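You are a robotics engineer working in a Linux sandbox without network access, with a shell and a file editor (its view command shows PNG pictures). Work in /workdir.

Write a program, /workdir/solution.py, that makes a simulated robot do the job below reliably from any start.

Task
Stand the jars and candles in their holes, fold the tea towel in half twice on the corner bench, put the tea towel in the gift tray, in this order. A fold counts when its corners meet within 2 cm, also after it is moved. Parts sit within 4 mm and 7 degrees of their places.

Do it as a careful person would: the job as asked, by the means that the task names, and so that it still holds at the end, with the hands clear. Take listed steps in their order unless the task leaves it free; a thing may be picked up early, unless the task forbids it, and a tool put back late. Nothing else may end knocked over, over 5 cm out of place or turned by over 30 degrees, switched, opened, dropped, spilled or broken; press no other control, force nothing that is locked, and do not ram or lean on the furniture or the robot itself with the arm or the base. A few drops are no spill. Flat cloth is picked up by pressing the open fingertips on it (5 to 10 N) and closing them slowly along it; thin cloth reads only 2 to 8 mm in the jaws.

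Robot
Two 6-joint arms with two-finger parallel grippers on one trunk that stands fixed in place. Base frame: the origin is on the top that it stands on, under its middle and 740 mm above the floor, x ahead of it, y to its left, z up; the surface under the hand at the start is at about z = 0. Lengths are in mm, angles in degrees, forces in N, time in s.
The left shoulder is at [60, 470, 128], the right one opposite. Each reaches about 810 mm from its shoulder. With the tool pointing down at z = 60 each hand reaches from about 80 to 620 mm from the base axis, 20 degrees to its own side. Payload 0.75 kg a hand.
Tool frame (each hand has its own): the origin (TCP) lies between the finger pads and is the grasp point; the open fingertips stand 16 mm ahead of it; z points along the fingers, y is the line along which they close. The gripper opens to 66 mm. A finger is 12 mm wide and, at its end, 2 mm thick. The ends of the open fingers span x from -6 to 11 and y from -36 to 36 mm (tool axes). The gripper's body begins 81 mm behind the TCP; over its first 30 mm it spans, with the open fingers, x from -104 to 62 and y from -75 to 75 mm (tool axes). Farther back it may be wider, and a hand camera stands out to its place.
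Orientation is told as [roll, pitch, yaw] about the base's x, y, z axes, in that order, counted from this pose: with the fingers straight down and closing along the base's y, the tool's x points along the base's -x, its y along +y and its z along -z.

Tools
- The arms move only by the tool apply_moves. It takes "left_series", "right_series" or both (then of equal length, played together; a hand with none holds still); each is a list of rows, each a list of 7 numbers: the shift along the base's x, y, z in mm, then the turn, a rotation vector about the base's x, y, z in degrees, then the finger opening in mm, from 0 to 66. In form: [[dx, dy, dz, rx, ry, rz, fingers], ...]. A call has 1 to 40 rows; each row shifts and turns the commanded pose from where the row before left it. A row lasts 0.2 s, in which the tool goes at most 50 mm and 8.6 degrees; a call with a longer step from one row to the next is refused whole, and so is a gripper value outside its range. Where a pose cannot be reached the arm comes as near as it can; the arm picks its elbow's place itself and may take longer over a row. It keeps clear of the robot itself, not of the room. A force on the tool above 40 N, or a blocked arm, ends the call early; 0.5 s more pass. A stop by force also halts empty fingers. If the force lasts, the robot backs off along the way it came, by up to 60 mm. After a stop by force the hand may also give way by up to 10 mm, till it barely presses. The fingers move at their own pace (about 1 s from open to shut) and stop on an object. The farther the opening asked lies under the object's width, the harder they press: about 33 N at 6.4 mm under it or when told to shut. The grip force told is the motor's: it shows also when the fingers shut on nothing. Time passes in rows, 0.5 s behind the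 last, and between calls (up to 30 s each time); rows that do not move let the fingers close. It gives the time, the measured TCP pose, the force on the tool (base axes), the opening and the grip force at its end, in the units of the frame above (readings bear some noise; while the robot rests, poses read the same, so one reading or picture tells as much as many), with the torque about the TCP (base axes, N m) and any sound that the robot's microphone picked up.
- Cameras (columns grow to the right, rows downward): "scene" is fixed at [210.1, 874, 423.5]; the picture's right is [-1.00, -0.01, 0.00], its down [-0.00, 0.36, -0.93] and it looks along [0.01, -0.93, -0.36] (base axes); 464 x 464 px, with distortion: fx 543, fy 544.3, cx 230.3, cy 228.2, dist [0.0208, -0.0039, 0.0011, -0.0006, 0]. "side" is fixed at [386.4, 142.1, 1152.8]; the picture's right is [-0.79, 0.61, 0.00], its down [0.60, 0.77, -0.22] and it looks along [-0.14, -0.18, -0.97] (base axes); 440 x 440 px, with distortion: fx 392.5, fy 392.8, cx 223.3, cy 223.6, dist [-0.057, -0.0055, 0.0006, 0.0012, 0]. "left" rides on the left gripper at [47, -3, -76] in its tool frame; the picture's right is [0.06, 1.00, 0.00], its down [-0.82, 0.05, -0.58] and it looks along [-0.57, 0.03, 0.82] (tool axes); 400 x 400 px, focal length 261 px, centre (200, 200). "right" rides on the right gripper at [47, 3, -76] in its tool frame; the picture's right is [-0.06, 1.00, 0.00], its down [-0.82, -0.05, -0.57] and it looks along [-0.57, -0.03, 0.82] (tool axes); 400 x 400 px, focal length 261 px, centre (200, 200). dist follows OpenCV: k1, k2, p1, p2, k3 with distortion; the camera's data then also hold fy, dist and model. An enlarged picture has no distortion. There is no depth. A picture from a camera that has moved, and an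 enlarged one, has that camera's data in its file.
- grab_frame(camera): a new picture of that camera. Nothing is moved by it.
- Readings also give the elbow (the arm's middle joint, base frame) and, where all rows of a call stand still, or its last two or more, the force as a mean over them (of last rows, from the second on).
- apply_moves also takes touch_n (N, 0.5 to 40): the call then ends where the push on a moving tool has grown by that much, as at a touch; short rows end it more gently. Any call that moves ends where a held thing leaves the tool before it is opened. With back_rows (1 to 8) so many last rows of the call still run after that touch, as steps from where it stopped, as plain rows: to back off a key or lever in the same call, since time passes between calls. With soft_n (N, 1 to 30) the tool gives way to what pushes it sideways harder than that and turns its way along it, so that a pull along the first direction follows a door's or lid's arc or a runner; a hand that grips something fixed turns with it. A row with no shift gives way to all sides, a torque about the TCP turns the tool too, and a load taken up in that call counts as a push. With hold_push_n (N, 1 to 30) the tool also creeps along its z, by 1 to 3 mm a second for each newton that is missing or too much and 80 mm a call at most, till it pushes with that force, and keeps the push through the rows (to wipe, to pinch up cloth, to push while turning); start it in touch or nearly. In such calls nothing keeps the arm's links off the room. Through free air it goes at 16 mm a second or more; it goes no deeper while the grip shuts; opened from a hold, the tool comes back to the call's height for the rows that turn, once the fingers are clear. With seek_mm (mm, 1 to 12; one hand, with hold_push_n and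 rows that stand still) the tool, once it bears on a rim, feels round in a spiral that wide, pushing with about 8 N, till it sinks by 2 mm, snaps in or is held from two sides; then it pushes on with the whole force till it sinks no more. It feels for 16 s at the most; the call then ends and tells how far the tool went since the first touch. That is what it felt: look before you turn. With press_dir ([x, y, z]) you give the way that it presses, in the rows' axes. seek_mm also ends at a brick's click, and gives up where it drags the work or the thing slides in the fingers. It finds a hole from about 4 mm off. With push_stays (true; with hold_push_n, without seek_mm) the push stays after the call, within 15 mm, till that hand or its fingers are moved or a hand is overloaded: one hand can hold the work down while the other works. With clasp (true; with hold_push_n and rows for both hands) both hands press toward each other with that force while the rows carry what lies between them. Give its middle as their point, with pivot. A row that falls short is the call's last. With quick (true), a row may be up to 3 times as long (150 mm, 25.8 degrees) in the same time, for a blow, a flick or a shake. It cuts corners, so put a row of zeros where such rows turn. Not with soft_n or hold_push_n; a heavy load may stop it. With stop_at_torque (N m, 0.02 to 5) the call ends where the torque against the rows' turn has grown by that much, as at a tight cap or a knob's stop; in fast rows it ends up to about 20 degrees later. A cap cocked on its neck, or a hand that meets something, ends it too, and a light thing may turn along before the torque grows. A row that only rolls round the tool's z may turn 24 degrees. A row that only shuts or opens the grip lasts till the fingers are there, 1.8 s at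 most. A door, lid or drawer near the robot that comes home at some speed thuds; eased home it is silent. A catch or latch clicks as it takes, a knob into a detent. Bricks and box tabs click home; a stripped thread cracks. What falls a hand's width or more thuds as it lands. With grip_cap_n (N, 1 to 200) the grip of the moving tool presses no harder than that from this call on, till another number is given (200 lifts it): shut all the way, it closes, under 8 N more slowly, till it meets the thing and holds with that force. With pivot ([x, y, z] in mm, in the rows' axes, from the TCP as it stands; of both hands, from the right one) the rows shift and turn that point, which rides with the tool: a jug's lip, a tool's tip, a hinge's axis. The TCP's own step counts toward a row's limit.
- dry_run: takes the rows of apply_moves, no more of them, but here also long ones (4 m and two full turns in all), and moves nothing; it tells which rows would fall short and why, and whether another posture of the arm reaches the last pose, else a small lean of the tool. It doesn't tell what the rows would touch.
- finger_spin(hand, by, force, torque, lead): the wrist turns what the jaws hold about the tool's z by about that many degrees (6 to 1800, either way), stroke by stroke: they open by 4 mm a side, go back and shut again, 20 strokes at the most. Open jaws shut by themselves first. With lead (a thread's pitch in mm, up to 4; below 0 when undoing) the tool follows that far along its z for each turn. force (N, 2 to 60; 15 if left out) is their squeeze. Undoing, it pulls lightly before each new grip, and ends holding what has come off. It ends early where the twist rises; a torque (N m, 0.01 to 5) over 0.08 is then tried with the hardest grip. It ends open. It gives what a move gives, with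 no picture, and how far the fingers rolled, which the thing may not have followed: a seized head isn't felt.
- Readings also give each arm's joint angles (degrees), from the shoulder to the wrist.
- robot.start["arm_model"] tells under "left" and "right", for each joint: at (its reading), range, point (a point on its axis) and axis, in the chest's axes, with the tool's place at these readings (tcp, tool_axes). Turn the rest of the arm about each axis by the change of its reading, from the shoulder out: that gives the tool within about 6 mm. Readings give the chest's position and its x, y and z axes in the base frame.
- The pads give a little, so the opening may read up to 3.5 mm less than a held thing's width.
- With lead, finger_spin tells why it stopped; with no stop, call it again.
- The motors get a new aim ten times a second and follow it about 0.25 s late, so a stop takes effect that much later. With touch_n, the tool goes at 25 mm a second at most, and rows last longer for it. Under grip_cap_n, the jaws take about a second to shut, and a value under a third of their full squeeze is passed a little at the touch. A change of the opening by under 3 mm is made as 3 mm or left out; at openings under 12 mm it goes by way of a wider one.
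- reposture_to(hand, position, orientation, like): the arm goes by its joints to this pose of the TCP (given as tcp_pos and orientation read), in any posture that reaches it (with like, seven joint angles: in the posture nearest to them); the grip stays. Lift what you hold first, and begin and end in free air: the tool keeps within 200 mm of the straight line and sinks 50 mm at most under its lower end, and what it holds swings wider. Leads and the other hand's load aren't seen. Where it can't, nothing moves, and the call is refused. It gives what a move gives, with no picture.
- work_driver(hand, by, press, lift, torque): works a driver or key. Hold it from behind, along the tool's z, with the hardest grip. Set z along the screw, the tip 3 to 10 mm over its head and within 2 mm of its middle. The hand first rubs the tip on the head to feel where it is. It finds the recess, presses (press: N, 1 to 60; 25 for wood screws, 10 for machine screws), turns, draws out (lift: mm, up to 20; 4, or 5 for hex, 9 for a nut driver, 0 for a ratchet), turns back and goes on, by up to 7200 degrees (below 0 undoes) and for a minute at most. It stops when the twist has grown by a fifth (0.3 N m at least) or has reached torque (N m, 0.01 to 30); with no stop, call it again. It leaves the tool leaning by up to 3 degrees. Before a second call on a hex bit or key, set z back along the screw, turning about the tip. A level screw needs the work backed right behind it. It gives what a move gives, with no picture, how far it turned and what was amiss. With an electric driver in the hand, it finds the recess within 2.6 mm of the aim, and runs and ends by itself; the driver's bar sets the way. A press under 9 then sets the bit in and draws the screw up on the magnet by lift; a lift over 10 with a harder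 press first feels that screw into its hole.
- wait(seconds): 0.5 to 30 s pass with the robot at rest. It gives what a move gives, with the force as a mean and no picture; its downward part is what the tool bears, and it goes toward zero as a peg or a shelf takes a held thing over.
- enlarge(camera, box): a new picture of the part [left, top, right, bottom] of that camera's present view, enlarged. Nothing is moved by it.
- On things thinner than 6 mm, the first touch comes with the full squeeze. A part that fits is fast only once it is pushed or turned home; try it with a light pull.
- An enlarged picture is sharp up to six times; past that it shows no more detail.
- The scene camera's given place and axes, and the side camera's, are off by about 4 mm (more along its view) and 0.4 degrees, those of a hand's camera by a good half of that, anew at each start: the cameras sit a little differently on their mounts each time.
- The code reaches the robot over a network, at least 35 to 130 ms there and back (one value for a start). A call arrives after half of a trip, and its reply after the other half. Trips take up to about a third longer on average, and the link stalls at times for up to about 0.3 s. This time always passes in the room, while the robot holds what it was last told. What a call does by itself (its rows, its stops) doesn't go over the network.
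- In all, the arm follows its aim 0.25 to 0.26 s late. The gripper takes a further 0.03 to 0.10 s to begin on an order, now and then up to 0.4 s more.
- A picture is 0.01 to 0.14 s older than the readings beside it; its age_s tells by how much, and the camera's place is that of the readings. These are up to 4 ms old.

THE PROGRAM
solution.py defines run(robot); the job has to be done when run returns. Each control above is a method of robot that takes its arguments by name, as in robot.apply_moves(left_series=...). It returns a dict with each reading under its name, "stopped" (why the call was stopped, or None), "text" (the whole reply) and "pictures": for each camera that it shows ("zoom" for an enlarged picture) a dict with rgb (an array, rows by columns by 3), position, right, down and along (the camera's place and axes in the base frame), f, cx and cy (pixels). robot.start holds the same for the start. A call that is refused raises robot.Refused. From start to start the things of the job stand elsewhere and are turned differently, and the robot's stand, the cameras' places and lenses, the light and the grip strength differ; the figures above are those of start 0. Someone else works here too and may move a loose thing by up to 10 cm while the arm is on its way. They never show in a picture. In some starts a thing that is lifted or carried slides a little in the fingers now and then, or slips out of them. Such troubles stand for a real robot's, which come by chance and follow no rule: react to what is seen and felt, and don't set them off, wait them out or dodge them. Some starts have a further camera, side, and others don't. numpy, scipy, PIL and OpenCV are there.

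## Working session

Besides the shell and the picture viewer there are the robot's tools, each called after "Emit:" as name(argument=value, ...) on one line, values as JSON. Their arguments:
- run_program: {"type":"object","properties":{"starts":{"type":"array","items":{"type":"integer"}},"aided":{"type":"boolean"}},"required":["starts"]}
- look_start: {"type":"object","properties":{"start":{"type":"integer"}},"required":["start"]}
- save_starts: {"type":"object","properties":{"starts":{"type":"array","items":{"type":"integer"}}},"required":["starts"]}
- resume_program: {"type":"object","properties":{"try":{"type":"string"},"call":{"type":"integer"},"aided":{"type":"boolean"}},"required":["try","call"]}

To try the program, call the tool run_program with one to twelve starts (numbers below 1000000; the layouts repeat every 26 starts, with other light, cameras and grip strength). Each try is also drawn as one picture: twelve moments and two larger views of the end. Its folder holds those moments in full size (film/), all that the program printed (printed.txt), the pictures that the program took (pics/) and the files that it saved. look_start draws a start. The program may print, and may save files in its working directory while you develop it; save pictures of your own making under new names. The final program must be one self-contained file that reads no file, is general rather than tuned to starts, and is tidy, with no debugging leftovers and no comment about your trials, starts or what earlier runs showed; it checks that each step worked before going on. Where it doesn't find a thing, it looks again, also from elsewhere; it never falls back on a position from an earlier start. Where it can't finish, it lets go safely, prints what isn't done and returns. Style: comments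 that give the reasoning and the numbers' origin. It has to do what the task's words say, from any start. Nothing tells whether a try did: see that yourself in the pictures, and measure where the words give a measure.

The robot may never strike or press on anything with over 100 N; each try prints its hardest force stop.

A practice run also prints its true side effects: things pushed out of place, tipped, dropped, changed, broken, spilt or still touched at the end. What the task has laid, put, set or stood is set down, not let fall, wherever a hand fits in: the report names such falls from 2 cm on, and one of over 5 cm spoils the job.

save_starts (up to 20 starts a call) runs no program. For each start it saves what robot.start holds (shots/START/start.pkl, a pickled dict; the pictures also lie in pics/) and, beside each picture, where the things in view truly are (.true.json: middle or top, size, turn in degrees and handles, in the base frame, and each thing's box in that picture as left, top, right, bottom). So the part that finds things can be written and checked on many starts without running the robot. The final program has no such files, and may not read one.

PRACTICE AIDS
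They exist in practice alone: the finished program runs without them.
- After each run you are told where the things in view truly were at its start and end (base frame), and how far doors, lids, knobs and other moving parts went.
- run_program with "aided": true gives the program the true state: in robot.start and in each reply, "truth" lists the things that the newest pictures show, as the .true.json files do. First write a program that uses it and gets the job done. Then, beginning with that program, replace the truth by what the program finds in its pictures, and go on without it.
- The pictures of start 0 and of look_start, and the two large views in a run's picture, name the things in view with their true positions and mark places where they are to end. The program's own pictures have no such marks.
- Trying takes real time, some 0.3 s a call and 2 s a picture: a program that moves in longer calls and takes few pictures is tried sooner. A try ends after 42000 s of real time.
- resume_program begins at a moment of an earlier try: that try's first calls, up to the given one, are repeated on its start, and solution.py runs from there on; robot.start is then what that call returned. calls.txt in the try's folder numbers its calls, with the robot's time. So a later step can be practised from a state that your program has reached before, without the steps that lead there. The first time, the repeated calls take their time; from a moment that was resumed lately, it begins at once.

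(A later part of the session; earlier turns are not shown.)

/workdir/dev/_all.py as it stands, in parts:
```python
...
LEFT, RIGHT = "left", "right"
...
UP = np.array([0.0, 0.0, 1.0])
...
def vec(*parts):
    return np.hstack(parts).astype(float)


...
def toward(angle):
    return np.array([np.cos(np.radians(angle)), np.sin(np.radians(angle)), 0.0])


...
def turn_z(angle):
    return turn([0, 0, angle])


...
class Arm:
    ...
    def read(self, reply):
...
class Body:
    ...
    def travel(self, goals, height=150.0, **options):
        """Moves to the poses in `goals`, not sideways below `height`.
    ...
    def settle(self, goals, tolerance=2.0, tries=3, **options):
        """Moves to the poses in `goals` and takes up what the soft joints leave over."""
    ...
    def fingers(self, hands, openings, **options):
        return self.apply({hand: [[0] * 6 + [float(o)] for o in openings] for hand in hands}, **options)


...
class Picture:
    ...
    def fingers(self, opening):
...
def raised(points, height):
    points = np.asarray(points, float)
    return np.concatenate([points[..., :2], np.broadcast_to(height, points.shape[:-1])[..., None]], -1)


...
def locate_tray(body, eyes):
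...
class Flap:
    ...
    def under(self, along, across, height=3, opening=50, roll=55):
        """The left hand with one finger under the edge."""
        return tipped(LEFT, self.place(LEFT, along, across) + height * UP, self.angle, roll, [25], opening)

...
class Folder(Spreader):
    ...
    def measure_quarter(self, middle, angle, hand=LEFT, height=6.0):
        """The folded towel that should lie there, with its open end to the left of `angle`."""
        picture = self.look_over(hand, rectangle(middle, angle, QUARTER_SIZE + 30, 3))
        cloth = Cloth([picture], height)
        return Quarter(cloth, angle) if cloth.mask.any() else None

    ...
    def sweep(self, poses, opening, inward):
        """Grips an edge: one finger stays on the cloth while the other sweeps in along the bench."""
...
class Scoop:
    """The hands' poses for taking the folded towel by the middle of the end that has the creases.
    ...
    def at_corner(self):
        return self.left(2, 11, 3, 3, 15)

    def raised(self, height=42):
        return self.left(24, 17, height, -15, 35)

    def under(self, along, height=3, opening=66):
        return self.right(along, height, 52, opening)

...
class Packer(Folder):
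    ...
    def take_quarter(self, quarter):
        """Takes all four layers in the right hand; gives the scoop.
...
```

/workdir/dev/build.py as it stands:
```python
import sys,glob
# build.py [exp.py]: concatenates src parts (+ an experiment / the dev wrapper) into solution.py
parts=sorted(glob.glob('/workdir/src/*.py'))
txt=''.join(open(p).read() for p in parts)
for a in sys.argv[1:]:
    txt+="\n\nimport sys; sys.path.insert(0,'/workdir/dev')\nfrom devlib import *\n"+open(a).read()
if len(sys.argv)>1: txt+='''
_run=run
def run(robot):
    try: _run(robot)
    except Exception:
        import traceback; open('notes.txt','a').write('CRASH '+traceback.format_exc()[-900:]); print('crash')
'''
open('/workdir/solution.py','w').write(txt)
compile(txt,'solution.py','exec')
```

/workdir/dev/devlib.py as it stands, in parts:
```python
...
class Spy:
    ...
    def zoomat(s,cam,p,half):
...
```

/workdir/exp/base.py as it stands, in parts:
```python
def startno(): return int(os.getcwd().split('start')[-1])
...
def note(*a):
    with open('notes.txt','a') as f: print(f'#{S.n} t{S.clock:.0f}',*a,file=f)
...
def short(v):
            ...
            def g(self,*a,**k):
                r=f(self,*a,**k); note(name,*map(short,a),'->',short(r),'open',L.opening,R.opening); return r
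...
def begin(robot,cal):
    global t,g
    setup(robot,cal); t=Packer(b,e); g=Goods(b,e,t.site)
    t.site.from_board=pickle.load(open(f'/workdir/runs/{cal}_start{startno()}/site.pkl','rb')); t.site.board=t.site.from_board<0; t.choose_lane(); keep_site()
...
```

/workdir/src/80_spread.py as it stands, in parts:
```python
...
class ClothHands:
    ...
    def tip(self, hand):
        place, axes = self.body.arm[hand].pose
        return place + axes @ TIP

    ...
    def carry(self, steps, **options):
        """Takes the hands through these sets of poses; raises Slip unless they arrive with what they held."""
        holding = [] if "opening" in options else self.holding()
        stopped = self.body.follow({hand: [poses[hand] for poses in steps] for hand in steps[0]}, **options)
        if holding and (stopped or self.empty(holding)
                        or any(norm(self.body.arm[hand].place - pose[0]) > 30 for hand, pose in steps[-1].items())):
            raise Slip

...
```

Emit:
run_program(starts=[5,18,12,24,3,10], aided=true)

```text
start 5: the program ran to its end; ended at 532 s after 246 calls; force stops 0; side effects: none; picture: runs/128_start5/film.png
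truly, at the start (base frame, mm): gift tray middle [332.0, -246.0, 12.0], turned 50.0 degrees; jam jar middle [248.0, 337.0, 33.0], turned -123.0 degrees; jam jar middle [350.0, 320.0, 33.0], turned 88.0 degrees; jam jar middle [422.0, 322.0, 33.0], turned -49.0 degrees; beeswax candle middle [256.0, 276.0, 41.0], turned -90.0 degrees; beeswax candle middle [337.0, 268.0, 41.0], turned 77.0 degrees; beeswax candle middle [423.0, 258.0, 41.0], turned 64.0 degrees; tea towel middle [371.0, -17.0, 23.0], its own corners [[382.0, 89.0, 2.0], [315.0, -38.0, 1.0], [377.0, -139.0, 25.0], [457.0, 47.0, 1.0]], 22% lying open; corner bench top [300.0, -22.0, 0.0], turned -90.0 degrees; gift tray top [376.0, -283.0, 6.0], turned 50.0 degrees; plywood goods board middle [330.0, 312.0, 5.0], turned -90.0 degrees; green t-shirt middle [379.0, 510.0, 35.0], its own corners (two of the hem, then the upper outer ends) [[281.0, 488.0, 2.0], [371.0, 475.0, 1.0], [450.0, 439.0, 1.0], [344.0, 608.0, 1.0]], the middle of its top edge [476.0, 549.0, 8.0], 22% lying open
truly, at the end (base frame, mm): gift tray middle [335.0, -242.0, 12.0], turned 51.0 degrees; jam jar middle [248.0, 337.0, 33.0], turned -123.0 degrees; jam jar middle [350.0, 320.0, 33.0], turned 88.0 degrees; jam jar middle [422.0, 322.0, 33.0], turned -49.0 degrees; beeswax candle middle [256.0, 276.0, 41.0], turned -90.0 degrees; beeswax candle middle [337.0, 268.0, 41.0], turned 77.0 degrees; beeswax candle middle [423.0, 258.0, 41.0], turned 64.0 degrees; tea towel middle [368.0, -307.0, 19.0], its own corners [[336.0, -430.0, 1.0], [335.0, -425.0, 2.0], [267.0, -273.0, 7.0], [267.0, -276.0, 8.0]], 31% lying open; corner bench top [300.0, -22.0, 0.0], turned -90.0 degrees; gift tray top [379.0, -278.0, 6.0], turned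 51.0 degrees; plywood goods board middle [330.0, 312.0, 5.0], turned -90.0 degrees; green t-shirt middle [379.0, 510.0, 35.0], its own corners (two of the hem, then the upper outer ends) [[281.0, 488.0, 2.0], [371.0, 475.0, 1.0], [450.0, 439.0, 1.0], [344.0, 608.0, 1.0]], the middle of its top edge [476.0, 549.0, 8.0], 22% lying open

start 18: the program ran to its end; ended at 804 s after 339 calls; force stops 0; side effects: none; picture: runs/128_start18/film.png
truly, at the start (base frame, mm): gift tray middle [330.0, -461.0, 12.0], turned 14.0 degrees; jam jar middle [322.0, 199.0, 33.0], turned 69.0 degrees; jam jar middle [379.0, 250.0, 33.0], turned -86.0 degrees; jam jar middle [453.0, 255.0, 33.0], turned -86.0 degrees; beeswax candle middle [432.0, 181.0, 41.0], turned 150.0 degrees; beeswax candle middle [302.0, 261.0, 41.0], turned 177.0 degrees; beeswax candle middle [513.0, 250.0, 35.0], turned 13.0 degrees; tea towel middle [423.0, -45.0, 21.0], its own corners [[437.0, 71.0, 2.0], [368.0, -59.0, 1.0], [444.0, -160.0, 1.0], [454.0, 29.0, 1.0]], 24% lying open; corner bench top [350.0, -72.0, 0.0], turned -90.0 degrees; gift tray top [343.0, -516.0, 6.0], turned 14.0 degrees; plywood goods board middle [382.0, 218.0, 5.0], turned -86.0 degrees; green t-shirt middle [428.0, 460.0, 35.0], its own corners (two of the hem, then the upper outer ends) [[331.0, 439.0, 2.0], [421.0, 425.0, 1.0], [500.0, 389.0, 1.0], [394.0, 558.0, 1.0]], the middle of its top edge [526.0, 499.0, 8.0], 22% lying open
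truly, at the end (base frame, mm): gift tray middle [330.0, -461.0, 12.0], turned 14.0 degrees; jam jar middle [322.0, 199.0, 33.0], turned 69.0 degrees; jam jar middle [379.0, 250.0, 33.0], turned -86.0 degrees; jam jar middle [453.0, 255.0, 33.0], turned -86.0 degrees; beeswax candle middle [432.0, 181.0, 41.0], turned 150.0 degrees; beeswax candle middle [302.0, 261.0, 41.0], turned 177.0 degrees; beeswax candle middle [513.0, 250.0, 35.0], turned 13.0 degrees; tea towel middle [348.0, -521.0, 10.0], its own corners [[246.0, -478.0, 7.0], [243.0, -476.0, 11.0], [250.0, -471.0, 11.0], [244.0, -482.0, 13.0]], 26% lying open; corner bench top [350.0, -72.0, 0.0], turned -90.0 degrees; gift tray top [343.0, -516.0, 6.0], turned 14.0 degrees; green t-shirt middle [428.0, 460.0, 35.0], its own corners (two of the hem, then the upper outer ends) [[331.0, 439.0, 2.0], [421.0, 425.0, 1.0], [500.0, 389.0, 1.0], [394.0, 558.0, 1.0]], the middle of its top edge [526.0, 499.0, 8.0], 22% lying open; plywood goods board middle [382.0, 218.0, 5.0], turned -86.0 degrees

start 12: the program ran to its end; ended at 500 s after 231 calls; force stops 0; side effects: none; picture: runs/128_start12/film.png
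truly, at the start (base frame, mm): gift tray middle [368.0, -220.0, 12.0], turned 4.0 degrees; jam jar middle [199.0, 399.0, 33.0], turned -120.0 degrees; jam jar middle [280.0, 408.0, 33.0], turned -42.0 degrees; jam jar middle [363.0, 358.0, 33.0], turned -91.0 degrees; beeswax candle middle [222.0, 319.0, 41.0], turned -86.0 degrees; beeswax candle middle [265.0, 330.0, 41.0], turned 173.0 degrees; beeswax candle middle [333.0, 307.0, 41.0], turned 13.0 degrees; tea towel middle [311.0, 30.0, 23.0], its own corners [[326.0, 149.0, 2.0], [259.0, 16.0, 1.0], [331.0, -81.0, 25.0], [404.0, 91.0, 4.0]], 22% lying open; corner bench top [250.0, 28.0, 0.0], turned -90.0 degrees; gift tray top [371.0, -277.0, 6.0], turned 4.0 degrees; plywood goods board middle [294.0, 360.0, 5.0], turned -86.0 degrees; green t-shirt middle [328.0, 560.0, 35.0], its own corners (two of the hem, then the upper outer ends) [[231.0, 538.0, 2.0], [321.0, 525.0, 1.0], [400.0, 489.0, 1.0], [294.0, 658.0, 1.0]], the middle of its top edge [426.0, 599.0, 8.0], 22% lying open
truly, at the end (base frame, mm): gift tray middle [372.0, -227.0, 12.0], turned 4.0 degrees; jam jar middle [199.0, 399.0, 33.0], turned -120.0 degrees; jam jar middle [280.0, 408.0, 33.0], turned -42.0 degrees; jam jar middle [363.0, 358.0, 33.0], turned -91.0 degrees; beeswax candle middle [222.0, 319.0, 41.0], turned -86.0 degrees; beeswax candle middle [265.0, 330.0, 41.0], turned 173.0 degrees; beeswax candle middle [333.0, 307.0, 41.0], turned 13.0 degrees; tea towel middle [381.0, -283.0, 10.0], its own corners [[286.0, -221.0, 7.0], [282.0, -215.0, 9.0], [292.0, -221.0, 11.0], [294.0, -223.0, 12.0]], 26% lying open; corner bench top [250.0, 28.0, 0.0], turned -90.0 degrees; gift tray top [376.0, -284.0, 6.0], turned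 4.0 degrees; plywood goods board middle [294.0, 360.0, 5.0], turned -86.0 degrees; green t-shirt middle [328.0, 560.0, 35.0], its own corners (two of the hem, then the upper outer ends) [[231.0, 538.0, 2.0], [321.0, 525.0, 1.0], [400.0, 489.0, 1.0], [294.0, 658.0, 1.0]], the middle of its top edge [426.0, 599.0, 8.0], 22% lying open

start 24: the program ran to its end; ended at 533 s after 244 calls; force stops 0; side effects: none; picture: runs/128_start24/film.png
truly, at the start (base frame, mm): gift tray middle [325.0, -204.0, 12.0], turned -122.0 degrees; jam jar middle [256.0, 344.0, 33.0], turned -90.0 degrees; jam jar middle [366.0, 283.0, 33.0], turned 83.0 degrees; jam jar middle [318.0, 339.0, 33.0], turned 87.0 degrees; beeswax candle middle [253.0, 258.0, 41.0], turned -178.0 degrees; beeswax candle middle [465.0, 238.0, 35.0], turned -145.0 degrees; beeswax candle middle [296.0, 281.0, 41.0], turned -100.0 degrees; tea towel middle [357.0, 26.0, 22.0], its own corners [[370.0, 144.0, 2.0], [300.0, 11.0, 1.0], [355.0, -52.0, 1.0], [417.0, 96.0, 1.0]], 22% lying open; corner bench top [300.0, -22.0, 0.0], turned -90.0 degrees; gift tray top [277.0, -174.0, 6.0], turned -122.0 degrees; plywood goods board middle [330.0, 312.0, 5.0], turned -90.0 degrees; green t-shirt middle [379.0, 510.0, 35.0], its own corners (two of the hem, then the upper outer ends) [[281.0, 488.0, 2.0], [371.0, 475.0, 1.0], [450.0, 439.0, 1.0], [344.0, 608.0, 1.0]], the middle of its top edge [476.0, 549.0, 8.0], 22% lying open
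truly, at the end (base frame, mm): gift tray middle [321.0, -194.0, 12.0], turned -121.0 degrees; jam jar middle [256.0, 344.0, 33.0], turned -90.0 degrees; jam jar middle [366.0, 283.0, 33.0], turned 83.0 degrees; jam jar middle [318.0, 339.0, 33.0], turned 87.0 degrees; beeswax candle middle [253.0, 258.0, 41.0], turned -178.0 degrees; beeswax candle middle [465.0, 238.0, 35.0], turned -145.0 degrees; beeswax candle middle [296.0, 281.0, 41.0], turned -100.0 degrees; tea towel middle [268.0, -168.0, 10.0], its own corners [[169.0, -217.0, 7.0], [168.0, -222.0, 9.0], [165.0, -214.0, 14.0], [171.0, -223.0, 12.0]], 27% lying open; corner bench top [300.0, -22.0, 0.0], turned -90.0 degrees; gift tray top [272.0, -164.0, 6.0], turned -121.0 degrees; plywood goods board middle [330.0, 312.0, 5.0], turned -90.0 degrees; green t-shirt middle [379.0, 510.0, 35.0], its own corners (two of the hem, then the upper outer ends) [[281.0, 488.0, 2.0], [371.0, 475.0, 1.0], [450.0, 439.0, 1.0], [344.0, 608.0, 1.0]], the middle of its top edge [476.0, 549.0, 8.0], 22% lying open

start 3: the program ran to its end; ended at 516 s after 236 calls; force stops 0; side effects: none; picture: runs/128_start3/film.png
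truly, at the start (base frame, mm): gift tray middle [389.0, -252.0, 12.0], turned -177.0 degrees; jam jar middle [246.0, 367.0, 33.0], turned -112.0 degrees; jam jar middle [315.0, 356.0, 33.0], turned -85.0 degrees; jam jar middle [380.0, 349.0, 33.0], turned 136.0 degrees; beeswax candle middle [409.0, 283.0, 41.0], turned -6.0 degrees; beeswax candle middle [296.0, 307.0, 41.0], turned 82.0 degrees; beeswax candle middle [365.0, 292.0, 41.0], turned 23.0 degrees; tea towel middle [388.0, -16.0, 22.0], its own corners [[412.0, 101.0, 2.0], [337.0, -28.0, 1.0], [403.0, -121.0, 7.0], [478.0, 27.0, 1.0]], 24% lying open; corner bench top [300.0, -22.0, 0.0], turned -90.0 degrees; gift tray top [386.0, -195.0, 6.0], turned -177.0 degrees; plywood goods board middle [318.0, 325.0, 5.0], turned -85.0 degrees; green t-shirt middle [378.0, 510.0, 35.0], its own corners (two of the hem, then the upper outer ends) [[281.0, 489.0, 2.0], [371.0, 475.0, 1.0], [450.0, 439.0, 1.0], [344.0, 608.0, 1.0]], the middle of its top edge [476.0, 549.0, 8.0], 22% lying open
truly, at the end (base frame, mm): gift tray middle [371.0, -252.0, 12.0], turned -177.0 degrees; jam jar middle [246.0, 367.0, 33.0], turned -112.0 degrees; jam jar middle [315.0, 356.0, 33.0], turned -85.0 degrees; jam jar middle [380.0, 349.0, 33.0], turned 136.0 degrees; beeswax candle middle [409.0, 283.0, 41.0], turned -6.0 degrees; beeswax candle middle [296.0, 307.0, 41.0], turned 82.0 degrees; beeswax candle middle [365.0, 292.0, 41.0], turned 23.0 degrees; tea towel middle [372.0, -189.0, 10.0], its own corners [[279.0, -132.0, 7.0], [277.0, -131.0, 9.0], [273.0, -134.0, 10.0], [270.0, -140.0, 10.0]], 26% lying open; corner bench top [300.0, -22.0, 0.0], turned -90.0 degrees; gift tray top [368.0, -195.0, 6.0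], turned -177.0 degrees; plywood goods board middle [318.0, 325.0, 5.0], turned -85.0 degrees; green t-shirt middle [378.0, 510.0, 35.0], its own corners (two of the hem, then the upper outer ends) [[281.0, 489.0, 2.0], [371.0, 475.0, 1.0], [450.0, 439.0, 1.0], [344.0, 608.0, 1.0]], the middle of its top edge [476.0, 549.0, 8.0], 22% lying open

start 10: the program ran to its end; ended at 515 s after 251 calls; force stops 0; side effects: none; picture: runs/128_start10/film.png
truly, at the start (base frame, mm): gift tray middle [358.0, -174.0, 12.0], turned 144.0 degrees; jam jar middle [310.0, 367.0, 33.0], turned -83.0 degrees; jam jar middle [384.0, 376.0, 33.0], turned -83.0 degrees; jam jar middle [458.0, 396.0, 33.0], turned 84.0 degrees; beeswax candle middle [355.0, 316.0, 41.0], turned -87.0 degrees; beeswax candle middle [416.0, 328.0, 41.0], turned 104.0 degrees; beeswax candle middle [496.0, 300.0, 41.0], turned 111.0 degrees; tea towel middle [421.0, 91.0, 24.0], its own corners [[440.0, 201.0, 1.0], [372.0, 74.0, 3.0], [413.0, -22.0, 1.0], [511.0, 130.0, 22.0]], 18% lying open; corner bench top [350.0, 28.0, 0.0], turned -90.0 degrees; gift tray top [391.0, -128.0, 6.0], turned 144.0 degrees; plywood goods board middle [388.0, 344.0, 5.0], turned -83.0 degrees
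truly, at the end (base frame, mm): gift tray middle [358.0, -170.0, 12.0], turned 145.0 degrees; jam jar middle [310.0, 367.0, 33.0], turned -83.0 degrees; jam jar middle [384.0, 376.0, 33.0], turned -83.0 degrees; jam jar middle [458.0, 396.0, 33.0], turned 84.0 degrees; beeswax candle middle [355.0, 316.0, 41.0], turned -87.0 degrees; beeswax candle middle [416.0, 328.0, 41.0], turned 104.0 degrees; beeswax candle middle [496.0, 300.0, 41.0], turned 111.0 degrees; tea towel middle [424.0, -147.0, 17.0], its own corners [[435.0, -237.0, 7.0], [436.0, -239.0, 11.0], [557.0, -184.0, 1.0], [558.0, -168.0, 38.0]], 29% lying open; corner bench top [350.0, 28.0, 0.0], turned -90.0 degrees; gift tray top [390.0, -123.0, 6.0], turned 145.0 degrees; plywood goods board middle [388.0, 344.0, 5.0], turned -83.0 degrees; green t-shirt middle [428.0, 560.0, 35.0], its own corners (two of the hem, then the upper outer ends) [[331.0, 539.0, 2.0], [421.0, 525.0, 1.0], [500.0, 489.0, 1.0], [394.0, 658.0, 1.0]], the middle of its top edge [526.0, 599.0, 8.0], 22% lying open
```

```bash
cd /workdir && python3 dev/brief.py 128; python3 dev/corn.py 128
```

```text
3: |#41 pull hang F#72(1.9,2.6) hang Fv#87(-1.0,-0.5) open Fv#98(-1.0,-0.6) hang F#113(1.4,1.6) str17 F#125(-2.7,-2.6) H#140(3,4|m8) H#148(4,3|m8) H#156(3,3|m8) Q#188(13|141x199) Q#196(8|137x202) Q#226(13|141x206) Q#235(12|141x206) END t516
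5: |#48 pull hang F#79(1.9,2.5) hang Fv#94(-0.9,-1.1) open Fv#105(-0.6,-0.3) hang F#120(0.1,0.1) H#135(9,4|m9) H#143(7,6|m6) H#151(7,6|m16) H#159(6,6|m13) Q#191(16|140x200) Q#199(15|139x202) Q#229(174|168x298) Q#245(171|167x286) END t532
10: |#52 pull hang F#90(1.9,2.8) str22 F#102(1.3,2.3) str19 F#114(1.1,1.7) str18 F#126(0.2,0.6) H#141(9,9|m8) H#149(8,7|m5) H#157(7,7|m6) Q#191(16|143x205) Q#199(13|140x205) Q#231(142|156x299) Q#250(144|156x296) END t515
12: |#41 pull wide hang F#84(1.8,2.0) hang Fv#99(-2.6,-2.2) hang F#114(0.7,1.5) str14 F#127(-1.0,-0.9) H#142(8,5|m10) H#150(8,3|m4) Q#182(23|143x206) Q#190(21|141x203) Q#221(14|144x208) Q#230(14|141x209) END t500
18: |#31 pull hang F#62(1.1,1.7) str16 F#75(-2.0,-1.3) H#90(20,11|m16) H#98(18,10|m13) H#106(18,10|m16) SLIP#115 ['fold_again', 'fold_over', 'sweep'] 65.7 0.3 set_down H#119(17,10|m14) Q#151(245|219x201) pull pull hang F#207(0.5,0.2) str10 F#219(-0.5,-0.9) H#234(10,3|m8) H#242(11,4|m5) H#250(12,4|m9) H#258(10,4|m10) Q#290(15|139x207) Q#298(13|140x203) Q#306(13|139x206) Q#336(12|142x206) Q#338(12|142x206) END t804
24: |#49 pull hang F#80(2.6,3.3) hang Fv#95(-1.7,-1.5) STOP#100 stopped in row 8 (right hand): the held thing left the tool hang F#111(2.4,2.8) str23 F#124(-5.2,-5.1) H#139(8,3|m8) H#147(5,4|m3) H#155(6,4|m6) Q#187(16|139x199) Q#195(11|138x201) Q#225(11|143x205) Q#243(11|143x205) END t533
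3 half top-bottom: left [0. 3.] right [-3.  2.] w 265
  fold2  c3(  1, -4,z 6) c0( -1,  7,z 1) c1( -1,  9,z 3) max 13 141x199
  turn   c3( -2, -3,z 6) c0( -3,  1,z 1) c1( -3,  5,z 3) max 9 137x202
  bay    c3(  5, -7,z10) c0( -6,  0,z 7) c1( -4,  3,z 9) max 13 141x206
5 half top-bottom: left [-3. -3.] right [-1. -6.] w 269
  fold2  c3(  1,-13,z 6) c0( -5,  1,z 1) c1( -2,  0,z 4) max 16 140x200
  bay    c3(  4, -1,z 8) c0(115,-132,z 4) c1(110,-128,z 4) max 175 168x298
  turn   c3(  3, -1,z 8) c0(111,-131,z 1) c1(107,-128,z 2) max 172 167x286
10 half top-bottom: left [-1. -5.] right [-4. -7.] w 264
  fold2  c3(  4,-16,z 6) c0( 12, -6,z 1) c1( 12,-11,z 6) max 16 143x205
  turn   c3(  1,-14,z 6) c0( 10, -6,z 1) c1( 10,-10,z 5) max 14 140x205
  bay    c3( -3,-15,z38) c0(-105, 81,z 7) c1(-104, 83,z12) max 143 156x299
12 half top-bottom: left [-4.  7.] right [-3.  2.] w 255
  fold2  c3(  4, -7,z 5) c0( -6,  9,z 1) c1( -3, 16,z 3) max 23 143x206
  turn   c3( -3, -2,z 8) c0( -5, 12,z 1) c1( -2, 18,z 3) max 21 141x203
  bay    c3( -2, -3,z12) c0(  6,  0,z 7) c1(  9,  6,z 9) max 15 144x208
18 half top-bottom: left [-12. -13.] right [ -0. -10.] w 261
  fold2  c3(-104,-215,z 5) c0( -6,  9,z 1) c1(  6,  1,z 4) max 245 219x201
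18 half top-bottom: left [-2. -0.] right [-3. -3.] w 266
  fold2  c3( -0, -9,z 9) c0(  8, -0,z 1) c1( 11,  1,z 4) max 16 139x207
  bay    c3(  8,-10,z13) c0(  5, -6,z 7) c1(  8, -4,z11) max 13 142x206
24 half top-bottom: left [-4.  2.] right [-4.  2.] w 262
  fold2  c3( -1, -3,z15) c0(  1,  5,z 1) c1(  4,  7,z 4) max 16 139x199
  turn   c3( -2, -4,z10) c0(  2,  2,z 1) c1(  3,  4,z 4) max 11 138x201
  bay    c3(  5,-10,z12) c0( -1, -5,z 7) c1(  5, -7,z 8) max 11 143x205
```

```bash
cd /workdir && for s in 5 10 3 12 24 18; do echo == $s; grep -n "take_quarter" runs/128_start$s/notes.txt | cut -c1-200; done; sed -n 28,48p src/88_stow.py; cat dev/devlib.py | head -80
```

```text
== 5
31:#222 t478 take_quarter Quarter -> Scoop open 24.1 2.2
== 10
29:#224 t457 take_quarter Quarter -> Scoop open 23.9 2.5
== 3
32:#219 t472 take_quarter Quarter -> Scoop open 24.2 3.4
== 12
30:#214 t458 take_quarter Quarter -> Scoop open 24.1 3.8
== 24
30:#218 t475 take_quarter Quarter -> Scoop open 23.8 3.5
== 18
49:#329 t778 take_quarter Quarter -> Scoop open 23.9 3.4
        poses = [tipped(RIGHT, place, self.angle, roll + more, [self.LEAN], opening)
                 for more in ((0, 15, -15, 30, -30) if height > 120 else (0, 10, -10) if height > 30 else (0,))]
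        return {RIGHT: max(poses, key=lambda pose: min(joint_margin(RIGHT, *pose), 3))}

    def at_corner(self):
        return self.left(2, 11, 3, 3, 15)

    def raised(self, height=42):
        return self.left(24, 17, height, -15, 35)

    def under(self, along, height=3, opening=66):
        return self.right(along, height, 52, opening)

    def lifting(self):
        """Up and over the towel, so that it is hardly dragged."""
        return [self.right(*step) for step in ((42, 36, 40), (75, 100, 30), (75, 165, 25), (50, 255, 15))]

    def taking(self):
        return [self.at_corner(), self.raised() | self.under(-12), self.under(self.DEPTH), *self.lifting()]

    def laying(self):
# development wrapper: logs calls, truth and pictures
import pickle, json, cv2, numpy as np, time, os
np.set_printoptions(precision=1,suppress=True,linewidth=200)
class Spy:
    def __init__(s,robot,savepics=False):
        s._r=robot; s.start=robot.start; s.Refused=robot.Refused; s.truth=robot.start.get('truth'); s.n=0; s.np=0
        s.f=open('log.txt','w',buffering=1); s.clock=robot.start.get('clock',0); s.last=robot.start; s.savepics=savepics; s.tag=''
    def log(s,*a): print(*a,file=s.f)
    def __getattr__(s,name):
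        fn=getattr(s._r,name)
        def call(**kw):
            s.n+=1
            try: r=fn(**kw)
            except s.Refused as e:
                s.log(f'#{s.n} {name} REFUSED {e}'); raise
            s.truth=r.get('truth',s.truth)
            if 'clock' in r:
                s.clock=r['clock']; s.last=r
                with open('moves.pkl','ab') as f: pickle.dump((name,kw,{k:v for k,v in r.items() if k not in('pictures','text','truth')}),f)
                o={k:(len(v) if k.endswith('series') else v) for k,v in kw.items()}
                hs=[h for h in('left','right') if h+'_series' in kw] or ['left','right']
                s.log(f'#{s.n} t={s.clock} {name[:5]}',' '.join(f'{k[:6]}={v}' for k,v in o.items()),' | '.join(f"{h[0]} {r[h+'_tcp_pos']} {r[h+'_orientation']} F{r[h+'_wrist_force']} o{r[h+'_opening']} g{r[h+'_grasp_force']}" for h in hs))
                extra=[l for l in r['text'].split('\n') if not l.startswith(('clock','left_','right_','chest','left joints','right joints'))]
                if extra: s.log('   TEXT',extra)
            if r.get('pictures'):
                s.np+=1; p=list(r['pictures'].values())[0]
                s.log(f'#{s.n} pic {s.np} {kw} {s.tag}')
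                pickle.dump(dict(pic={k:v for k,v in p.items() if k!='rgb'},kw=kw,tag=s.tag,call=s.n,last={k:v for k,v in s.last.items() if k not in('pictures','text','truth','arm_model')},truth=s.truth),open(f'p{s.np:03d}.pkl','wb'))
                cv2.imwrite(f'p{s.np:03d}.png',p['rgb'][:,:,::-1])
            return r
        return call
    def thing(s,name): return [t for t in s.truth if t['name']==name]
    def corners(s): return np.array(s.thing('tea towel')[0]['own_corners'])
    def towel(s,msg=''):
        t=s.thing('tea towel')[0]; m=f"   towel {msg} {[[int(v) for v in c] for c in t['own_corners']]} open {t['lies_open']} top {t['top_z']} "+str({k:v for k,v in t.items() if k not in('name','own_corners','lies_open','top_z','corners','box','centre')} or '')
        s.log(m); print(m); return t
    def zoomat(s,cam,p,half):
        c=s.start['pictures'].get(cam) if cam in('scene','side') else None
        if c is None:
            c=s.grab_frame(camera=cam)['pictures'][cam]
            if cam in ('scene','side'): s.start['pictures'][cam]=c
        q=np.array([c['right'],c['down'],c['along']])@(np.array(p)-c['position']); u=c['f']*q[:2]/q[2]+[c['cx'],c['cy']]; r=c['f']*half/q[2]
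        W=c['rgb'].shape[0]; r=min(r,W/2-1); u=np.clip(u,r,W-r)
        return s.enlarge(camera=cam,box=[int(v) for v in(u[0]-r,u[1]-r,u[0]+r,u[1]+r)])
```

View /workdir/runs/128_start5/film.png

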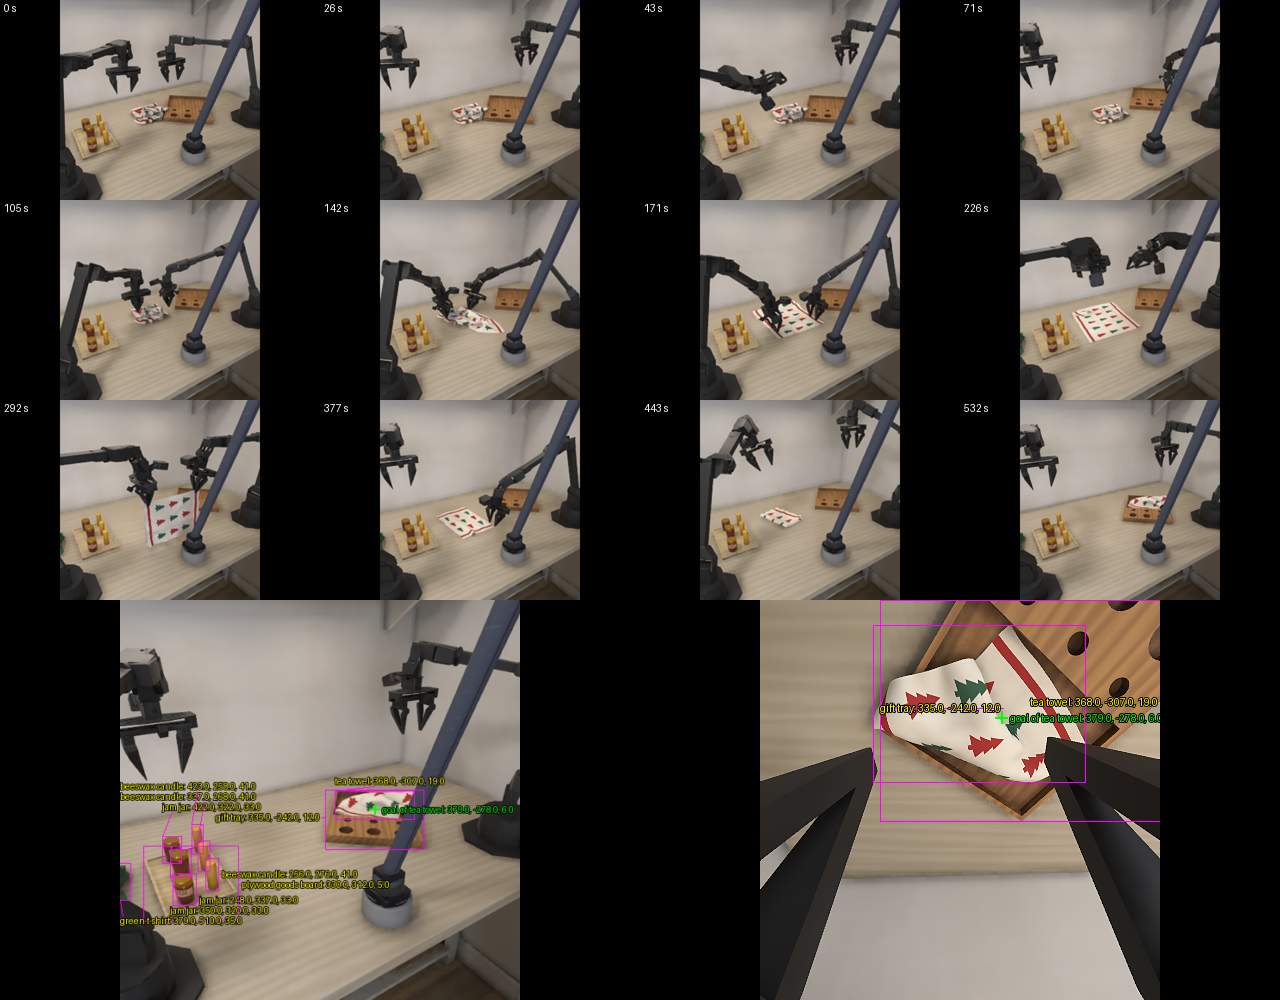

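```bash
cd /workdir && sed -n '/^#199 /,/^#224 /p' runs/128_start5/log.txt | cut -c1-230; echo; sed -n '/^#199 /,/^#224 /p' runs/128_start10/log.txt | cut -c1-230; cat exp/e3.py; head -3 runs/128_start5/calls.txt; grep -c . runs/128_start5/calls.txt
```

```text
#199 pic 56 {'camera': 'left', 'box': [101, 27, 307, 233]} 
#200 t=442.9 apply right_=4 r [272.7, -328.0, 379.0] [0.2, -1.9, -2.6] F[-2.2, -2.4, -6.4] o65.5 g0.1
#201 pic 57 {'camera': 'right'} 
#202 t=447.0 apply left_s=14 l [280.9, 58.2, 71.9] [-1.1, -16.3, -65.9] F[0.9, -1.1, 2.4] o40.0 g0.0
#203 t=448.2 apply left_s=3 l [281.0, 60.4, 38.7] [-0.3, -16.4, -66.6] F[1.2, -0.3, 1.8] o40.0 g0.1
#204 t=449.4 apply left_s=3 l [281.9, 59.6, 23.7] [-0.1, -16.5, -66.7] F[-0.4, -0.9, 3.9] o40.0 g0.1
#205 t=450.6 apply left_s=3 hold_p=6 l [282.4, 58.7, 22.7] [-0.1, -16.8, -66.7] F[-0.7, 1.3, 8.6] o40.0 g0.4
#206 t=453.2 apply left_s=8 hold_p=6 l [297.8, 64.2, 22.7] [0.0, -17.1, -66.7] F[-3.8, 1.6, 7.2] o2.2 g4.0
#207 t=454.8 apply left_s=5 l [312.4, 69.6, 61.4] [-21.9, -34.5, -54.0] F[3.4, -4.3, -3.3] o2.2 g3.2
#208 t=459.4 apply right_=20 r [278.2, -1.1, 81.9] [-53.4, -13.9, 125.3] F[-0.1, 1.5, 2.7] o65.5 g0.0
#209 t=460.4 apply right_=2 r [292.0, 3.2, 48.6] [-52.9, -14.1, 125.2] F[-2.3, -4.9, 1.9] o65.5 g0.2
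#210 t=461.6 apply right_=3 r [294.0, 3.7, 35.4] [-53.0, -14.4, 124.7] F[-0.3, -3.4, 1.4] o65.5 g0.0
#211 t=462.9 apply right_=4 r [324.9, 15.6, 34.1] [-52.6, -14.2, 125.2] F[-1.5, -3.3, 2.0] o65.5 g0.1
#212 t=464.1 apply right_=1 left_s=1 l [313.7, 68.8, 50.0] [-21.3, -34.4, -53.8] F[1.4, 0.1, 2.2] o2.2 g3.0 | r [326.4, 14.2, 37.8] [-52.9, -14.1, 124.6] F[2.9, 5.8, -2.7] o65.5 g0.1
#213 t=464.9 apply right_=1 r [322.1, 14.3, 35.8] [-53.1, -14.2, 125.1] F[2.2, 6.8, -3.1] o52.6 g0.0
#214 t=466.2 apply right_=1 r [318.0, 12.6, 32.9] [-53.3, -14.5, 125.2] F[0.9, 1.0, -0.1] o39.6 g0.0
#215 t=467.5 apply right_=1 r [314.2, 10.5, 24.9] [-52.7, -14.1, 125.0] F[-0.7, 1.2, 2.3] o29.5 g0.0
#216 t=468.8 apply right_=1 r [311.7, 9.3, 21.1] [-52.4, -14.0, 125.0] F[0.8, 2.0, 1.8] o19.4 g0.0
#217 t=470.1 apply right_=1 r [309.3, 9.8, 18.9] [-53.0, -13.9, 124.8] F[1.1, 1.9, 3.1] o12.2 g0.0
#218 t=471.3 apply right_=1 r [304.9, 8.2, 14.3] [-52.5, -14.3, 124.5] F[1.8, 0.5, 2.1] o2.2 g33.4
#219 t=472.3 apply right_=2 r [304.8, 8.0, 14.0] [-52.5, -14.2, 124.5] F[1.8, 1.4, 3.0] o2.2 g33.0
#220 t=473.7 apply left_s=1 l [312.7, 68.7, 48.0] [-21.5, -34.2, -53.8] F[-0.9, 0.2, 1.5] o24.1 g0.0
#221 t=475.4 apply left_s=5 l [302.0, 94.5, 114.4] [-22.4, -34.9, -54.0] F[2.3, -2.4, -0.8] o24.1 g0.0
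#222 t=478.4 apply left_s=12 l [300.9, 326.0, 286.3] [-4.8, 1.2, 1.6] F[-0.9, -0.3, -3.4] o24.1 g0.0
#223 t=482.1 apply right_=15 r [343.2, 23.6, 269.3] [-17.8, -20.1, 112.9] F[-5.8, -9.7, -6.3] o2.2 g32.9
#224 t=488.1 apply right_=27 r [341.5, -540.7, 270.8] [1.5, -21.2, -43.4] F[4.2, -0.3, 2.0] o2.2 g33.2

#199 pic 54 {'camera': 'left', 'box': [80, 9, 295, 224]} 
#200 t=419.5 apply right_=4 r [270.0, -333.2, 377.3] [-0.3, 0.1, -1.3] F[-2.9, -2.0, -5.0] o66.1 g0.0
#201 pic 55 {'camera': 'right'} 
#202 t=423.5 apply left_s=13 l [274.8, 83.6, 64.2] [6.7, -14.1, -72.1] F[1.3, -1.1, 3.4] o39.6 g0.0
#203 t=424.7 apply left_s=3 l [272.1, 85.4, 33.3] [6.4, -14.3, -72.5] F[0.5, -1.5, 2.8] o39.6 g0.0
#204 t=425.8 apply left_s=3 l [273.9, 83.9, 21.9] [6.6, -15.5, -72.9] F[-0.8, -0.2, 8.8] o39.4 g0.1
#205 t=427.1 apply left_s=3 hold_p=6 l [273.9, 84.0, 21.7] [6.6, -15.5, -73.0] F[-2.1, -0.1, 9.1] o39.4 g0.1
#206 t=429.2 apply left_s=8 hold_p=6 l [289.0, 91.9, 22.0] [6.7, -15.4, -73.0] F[-2.5, -0.6, 7.5] o7.9 g20.2
#207 t=431.4 apply left_s=5 l [292.9, 97.4, 54.9] [-14.8, -32.6, -62.8] F[3.4, -4.4, -2.2] o2.0 g32.1
#208 t=436.0 apply right_=20 r [277.4, 26.8, 90.1] [-53.5, -13.1, 127.5] F[0.8, 0.2, 2.5] o66.1 g0.0
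#209 t=437.0 apply right_=2 r [290.2, 29.9, 54.4] [-53.4, -12.6, 127.0] F[-1.7, -4.9, 2.3] o66.1 g0.0
#210 t=438.2 apply right_=3 r [293.2, 32.8, 43.5] [-53.8, -12.5, 126.7] F[-2.1, -4.6, 2.3] o66.1 g0.1
#211 t=439.2 apply right_=2 r [291.0, 35.8, 44.7] [-54.1, -13.1, 127.7] F[0.0, 1.0, 1.0] o66.1 g0.1
#212 t=440.2 apply right_=2 r [291.0, 34.3, 42.7] [-53.6, -13.0, 127.2] F[0.2, 0.7, 0.9] o66.1 g0.1
#213 t=441.6 apply right_=4 r [321.8, 45.5, 42.6] [-53.6, -12.7, 127.2] F[-3.0, -4.9, 2.5] o66.1 g0.0
#214 t=442.6 apply right_=2 left_s=2 l [296.8, 94.9, 39.5] [-14.6, -33.2, -62.6] F[0.4, -0.4, 3.3] o2.0 g33.4 | r [323.3, 46.6, 47.0] [-53.8, -12.7, 127.4] F[0.9, 1.6, -3.4] o66.1 g0.1
#215 t=443.9 apply right_=1 r [319.6, 44.2, 44.0] [-53.7, -13.2, 127.2] F[1.9, 1.9, -2.8] o52.9 g0.0
#216 t=444.7 apply right_=1 r [315.2, 43.6, 38.3] [-54.2, -12.6, 127.3] F[0.5, 0.7, 2.1] o40.0 g0.2
#217 t=446.0 apply right_=1 r [313.0, 41.5, 32.6] [-53.5, -12.5, 127.0] F[0.3, 1.6, 2.2] o30.1 g0.0
#218 t=447.2 apply right_=1 r [309.3, 41.5, 29.1] [-53.6, -13.4, 127.0] F[0.3, 1.0, 2.4] o20.0 g0.1
#219 t=448.5 apply right_=1 r [307.7, 39.5, 24.4] [-53.7, -12.5, 127.6] F[-0.1, -0.3, 0.4] o12.1 g0.1
#220 t=449.8 apply right_=1 r [304.6, 37.6, 20.5] [-53.6, -12.8, 127.2] F[0.8, 0.6, 1.6] o2.3 g5.8
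#221 t=450.8 apply right_=2 r [304.5, 37.4, 20.1] [-53.6, -12.8, 127.1] F[0.7, 0.3, 2.7] o2.3 g5.0
#222 t=452.0 apply left_s=1 l [295.5, 95.3, 37.1] [-14.8, -32.9, -62.4] F[-1.4, 0.9, 1.7] o23.9 g0.1
#223 t=453.6 apply left_s=5 l [284.3, 121.2, 101.0] [-14.8, -32.5, -62.6] F[2.0, -2.9, -3.0] o23.9 g0.1
#224 t=456.9 apply left_s=13 l [303.9, 329.8, 283.4] [4.5, -3.5, 0.2] F[1.2, -0.6, -3.1] o23.9 g0.2
def run(robot):
    begin(robot,'116')
    q=t.measure_quarter(vec(390,45,0),-73)
    sc=Scoop(q.crease,q.angle+90); poses=sc.left(0,16,3,10,15); p=poses[LEFT][0]+poses[LEFT][1]@TIP
    b.park([RIGHT]); S.zoomat('scene',p,40)
    peek=lambda:(S.zoomat('scene',p,36),note(short(t.tip(LEFT)-p),L.opening,truth_line()))
    t.touch_down(poses,40,6); peek()
    inward=toward(sc.angle)
    for a,c in ((40,20),(20,12),(12,0)):
        ops=[*range(a,c,-4),c] if c else [12,0]
        b.apply({LEFT:[vec(inward*(x-y)/2,0,0,0,y).tolist() for x,y in zip(ops,ops[1:])]},hold_push_n=6); peek()
    b.follow({LEFT:[sc.left(24,22,42,-15,35)[LEFT]]},speed=80); peek()
1 1.9 s apply_moves
2 2.0 s grab_frame
3 4.2 s apply_moves
246
```

```bash
cd /workdir && cat > dev/t99.py <<'EOF'
# left and right openings in take_quarter
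import sys,glob,re,pickle
for d in sorted(sum([glob.glob(f'/workdir/runs/{r}_start*') for r in sys.argv[1:]],[])):
    try: notes=open(d+'/notes.txt').read(); log=open(d+'/log.txt').read().split('\n')
    except: continue
    for m in re.finditer(r'#(\d+) t\d+ take_quarter.*open (\S+) (\S+)',notes):
        n=int(m.group(1)); o=[]
        for l in log:
            k=re.match(r'#(\d+) t=',l)
            if k and n-24<int(k.group(1))<n-2:
                x=re.search(r' l \[.*? o([\d.]+) g([\d.]+)',l)
                if x and float(x.group(1))<30: o.append(x.group(1)+'/'+x.group(2).split('.')[0])
        print(d.split('/')[-1],'left',' '.join(o),' right',m.group(3))
EOF
python3 dev/t99.py 109 110 111 112 113 114 115 116 128
```

```text
109_start6 left 2.0/4 2.0/5 24.1/0 24.1/0  right 3.7
110_start0 left 7.5/20 1.5/32 1.5/33 23.7/0 23.7/0  right 3.3
111_start1 left 2.2/3 24.1/0 24.1/0  right 43.7
114_start10 left 6.1/17 2.3/4 2.3/4  right 3.2
114_start11 left 8.9/26 1.9/10 1.9/10  right 3.2
114_start13 left 7.8/26 1.9/9 1.9/9  right 4.0
114_start3 left 7.3/17 1.8/6 1.8/5  right 3.4
114_start4 left 8.4/22 1.9/3 1.9/3  right 3.0
114_start5 left 6.8/28 1.8/11 1.8/11  right 4.0
114_start7 left 8.0/24 2.0/5 2.0/4  right 3.2
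114_start8 left 6.2/23 1.6/33 1.6/32  right 3.9
115_start11 left 8.1/17 1.6/27 1.6/27  right 3.0
116_start13 left 7.8/27 1.9/11 1.9/11  right 3.7
116_start19 left 8.1/21 2.1/7 1.8/6  right 3.9
116_start2 left 6.8/18 1.6/32 1.6/33  right 3.9
116_start24 left 8.8/32 2.1/13 2.1/12  right 3.5
116_start5 left 7.2/29 1.8/12 1.8/12  right 3.6
116_start7 left 8.3/24 2.1/4 2.0/4  right 4.1
116_start9 left 7.0/23 1.9/8 1.9/7  right 4.5
128_start10 left 7.9/20 2.0/32 2.0/33  right 2.5
128_start12 left 3.5/8 2.1/4 2.1/5  right 3.8
128_start18 left 7.8/23 2.0/9 2.0/9  right 3.4
128_start24 left 6.3/25 1.8/11 1.8/11  right 3.5
128_start3 left 9.6/22 2.1/4 2.1/4  right 3.4
128_start5 left 2.2/4 2.2/3 2.2/3  right 2.2
```

```bash
cd /workdir && cat > exp/e3.py <<'EOF'
def last_quarter():
    import re
    l=[x for x in open(f'/workdir/runs/128_start{startno()}/notes.txt') if 'QUARTER' in x or 'take_quarter' in x]
    x=l[[i for i,v in enumerate(l) if 'take_quarter' in v][0]-1]
    m=re.search(r"'\((-?\d+),(-?\d+),0\)', (-?\d+)",x); return vec(float(m.group(1)),float(m.group(2)),0),float(m.group(3))
def run(robot):
    begin(robot,'128')
    q=t.measure_quarter(*last_quarter()); locate_tray(b,e)
    scoop=Scoop(q.crease,q.angle+90); p=scoop.edge+30*toward(scoop.angle+90)+15*UP
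    def peek(right=True):
        S.zoomat('scene',p,80)
        if right: S.grab_frame(camera='right')
        note('L',short(turn_z(-scoop.angle)@(t.tip(LEFT)-scoop.edge)),'R',short(turn_z(-scoop.angle)@(t.tip(RIGHT)-scoop.edge)),L.opening,R.opening)
    t.sweep(scoop.at_corner(), 40, toward(scoop.angle)); peek(False)
    t.carry([scoop.raised()], speed=80); peek(False)
    b.travel(scoop.under(-25, 50), opening=66, height=100)
    t.carry([scoop.under(-12, 17)])
    b.settle(scoop.under(-12), speed=60); peek()
    t.carry([scoop.under(scoop.DEPTH)], speed=60); peek()
    t.carry([scoop.under(scoop.DEPTH, 8) | scoop.raised(30)], speed=60, rest=0)
    for opening in (53, 40, 30, 20, 12, 0):
        t.carry([scoop.under(scoop.DEPTH, 8, opening)], opening=opening, rest=0)
    b.fingers([RIGHT], [0, 0]); peek()
EOF
python3 dev/build.py exp/base.py exp/e3.py; cat dev/pics.py; grep QUARTER runs/128_start{5,10,3}/notes.txt | cut -c1-110
```

```text
# pics.py RUN cols size [RUN/]start:n-m,k ...: raw pictures of a run
import sys,cv2,numpy as np,glob,os
run,cols,size=sys.argv[1],int(sys.argv[2]),int(sys.argv[3]); ims=[]
if os.path.exists('/workdir/viz/a.png'): os.remove('/workdir/viz/a.png')
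for a in sys.argv[4:]:
    if '/' in a: run,a=a.split('/')
    r=run
    if ':' in a: s,a=a.split(':'); r=f'{run}_start{s}'
    r=glob.glob(f'/workdir/runs/{r}' if 'start' in r else f'/workdir/runs/{r}_*')[0]
    for rng in a.split(','):
      lo,hi=(rng.split('-')+[rng])[:2]
      for n in range(int(lo),int(hi)+1):
        if not os.path.exists(f'{r}/p{n:03d}.png'): continue
        im=cv2.resize(cv2.imread(f'{r}/p{n:03d}.png'),(size,size),interpolation=cv2.INTER_AREA); cv2.putText(im,f"{r.split('start')[-1]}:{n}",(4,14),0,.5,(0,255,255),2); ims.append(im)
ims+=[ims[0]*0]*(-len(ims)%cols); cv2.imwrite('/workdir/viz/a.png',np.vstack([np.hstack(ims[i:i+cols]) for i in range(0,len(ims),cols)]))
runs/128_start5/notes.txt:#191 t419 QUARTER [55] ('(400,48,0)', 0, 140, 200, 0.96) (473,141,1) (472,144,4) (47
runs/128_start5/notes.txt:#199 t441 QUARTER [56] ('(390,38,0)', -70, 139, 202, 0.94) (503,5,1) (505,5,4) (507,
runs/128_start5/notes.txt:#229 t500 QUARTER [58] ('(423,-432,0)', 154, 168, 298, 0.65) (408,-577,4) (407,-571,
runs/128_start5/notes.txt:#245 t530 QUARTER [61] ('(352,-288,0)', 154, 167, 286, 0.67) (336,-430,1) (335,-425,
runs/128_start10/notes.txt:#191 t397 QUARTER [53] ('(394,69,0)', 6, 143, 205, 0.95) (447,178,1) (442,178,6) (4
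runs/128_start10/notes.txt:#199 t418 QUARTER [54] ('(384,69,0)', -68, 140, 205, 0.95) (503,50,1) (501,54,5) (4
runs/128_start10/notes.txt:#231 t478 QUARTER [56] ('(478,-335,0)', 255, 156, 299, 0.66) (488,-412,7) (488,-414
runs/128_start10/notes.txt:#250 t513 QUARTER [59] ('(423,-158,0)', 256, 156, 296, 0.67) (435,-237,7) (436,-239
runs/128_start3/notes.txt:#188 t415 QUARTER [57] ('(393,67,0)', 2, 141, 199, 0.95) (460,168,1) (462,168,3) (45
runs/128_start3/notes.txt:#196 t436 QUARTER [58] ('(384,62,0)', -70, 137, 202, 0.94) (498,32,1) (499,28,3) (50
runs/128_start3/notes.txt:#226 t496 QUARTER [60] ('(359,-300,0)', 95, 141, 206, 0.92) (267,-240,7) (265,-238,9
runs/128_start3/notes.txt:#235 t514 QUARTER [62] ('(372,-192,0)', 95, 141, 206, 0.93) (279,-132,7) (277,-131,9
```

Emit:
resume_program(try="128_start5", call=199, aided=true)

```text
start 5: the program ran to its end; ended at 475 s after 31 calls; force stops 0; side effects: tea towel is still touched; picture: runs/129_start5/film.png
truly, at the start (base frame, mm): gift tray middle [332.0, -246.0, 12.0], turned 50.0 degrees; jam jar middle [248.0, 337.0, 33.0], turned -123.0 degrees; jam jar middle [350.0, 320.0, 33.0], turned 88.0 degrees; jam jar middle [422.0, 322.0, 33.0], turned -49.0 degrees; beeswax candle middle [256.0, 276.0, 41.0], turned -90.0 degrees; beeswax candle middle [337.0, 268.0, 41.0], turned 77.0 degrees; beeswax candle middle [423.0, 258.0, 41.0], turned 64.0 degrees; tea towel middle [371.0, -17.0, 23.0], its own corners [[382.0, 89.0, 2.0], [315.0, -38.0, 1.0], [377.0, -139.0, 25.0], [457.0, 47.0, 1.0]], 22% lying open; corner bench top [300.0, -22.0, 0.0], turned -90.0 degrees; gift tray top [376.0, -283.0, 6.0], turned 50.0 degrees; plywood goods board middle [330.0, 312.0, 5.0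], turned -90.0 degrees; green t-shirt middle [379.0, 510.0, 35.0], its own corners (two of the hem, then the upper outer ends) [[281.0, 488.0, 2.0], [371.0, 475.0, 1.0], [450.0, 439.0, 1.0], [344.0, 608.0, 1.0]], the middle of its top edge [476.0, 549.0, 8.0], 22% lying open
truly, at the end (base frame, mm): gift tray middle [410.0, -380.0, 12.0], turned 50.0 degrees; jam jar middle [248.0, 337.0, 33.0], turned -123.0 degrees; jam jar middle [350.0, 320.0, 33.0], turned 88.0 degrees; jam jar middle [422.0, 322.0, 33.0], turned -49.0 degrees; beeswax candle middle [256.0, 276.0, 41.0], turned -90.0 degrees; beeswax candle middle [337.0, 268.0, 41.0], turned 77.0 degrees; beeswax candle middle [423.0, 258.0, 41.0], turned 64.0 degrees; tea towel middle [395.0, 33.0, 6.0], its own corners [[500.0, 7.0, 1.0], [502.0, 8.0, 4.0], [504.0, 8.0, 8.0], [501.0, 21.0, 6.0]], 24% lying open; corner bench top [300.0, -22.0, 0.0], turned -90.0 degrees; plywood goods board middle [330.0, 312.0, 5.0], turned -90.0 degrees; green t-shirt middle [379.0, 510.0, 35.0], its own corners (two of the hem, then the upper outer ends) [[281.0, 488.0, 2.0], [371.0, 475.0, 1.0], [450.0, 439.0, 1.0], [344.0, 608.0, 1.0]], the middle of its top edge [476.0, 549.0, 8.0], 22% lying open
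```

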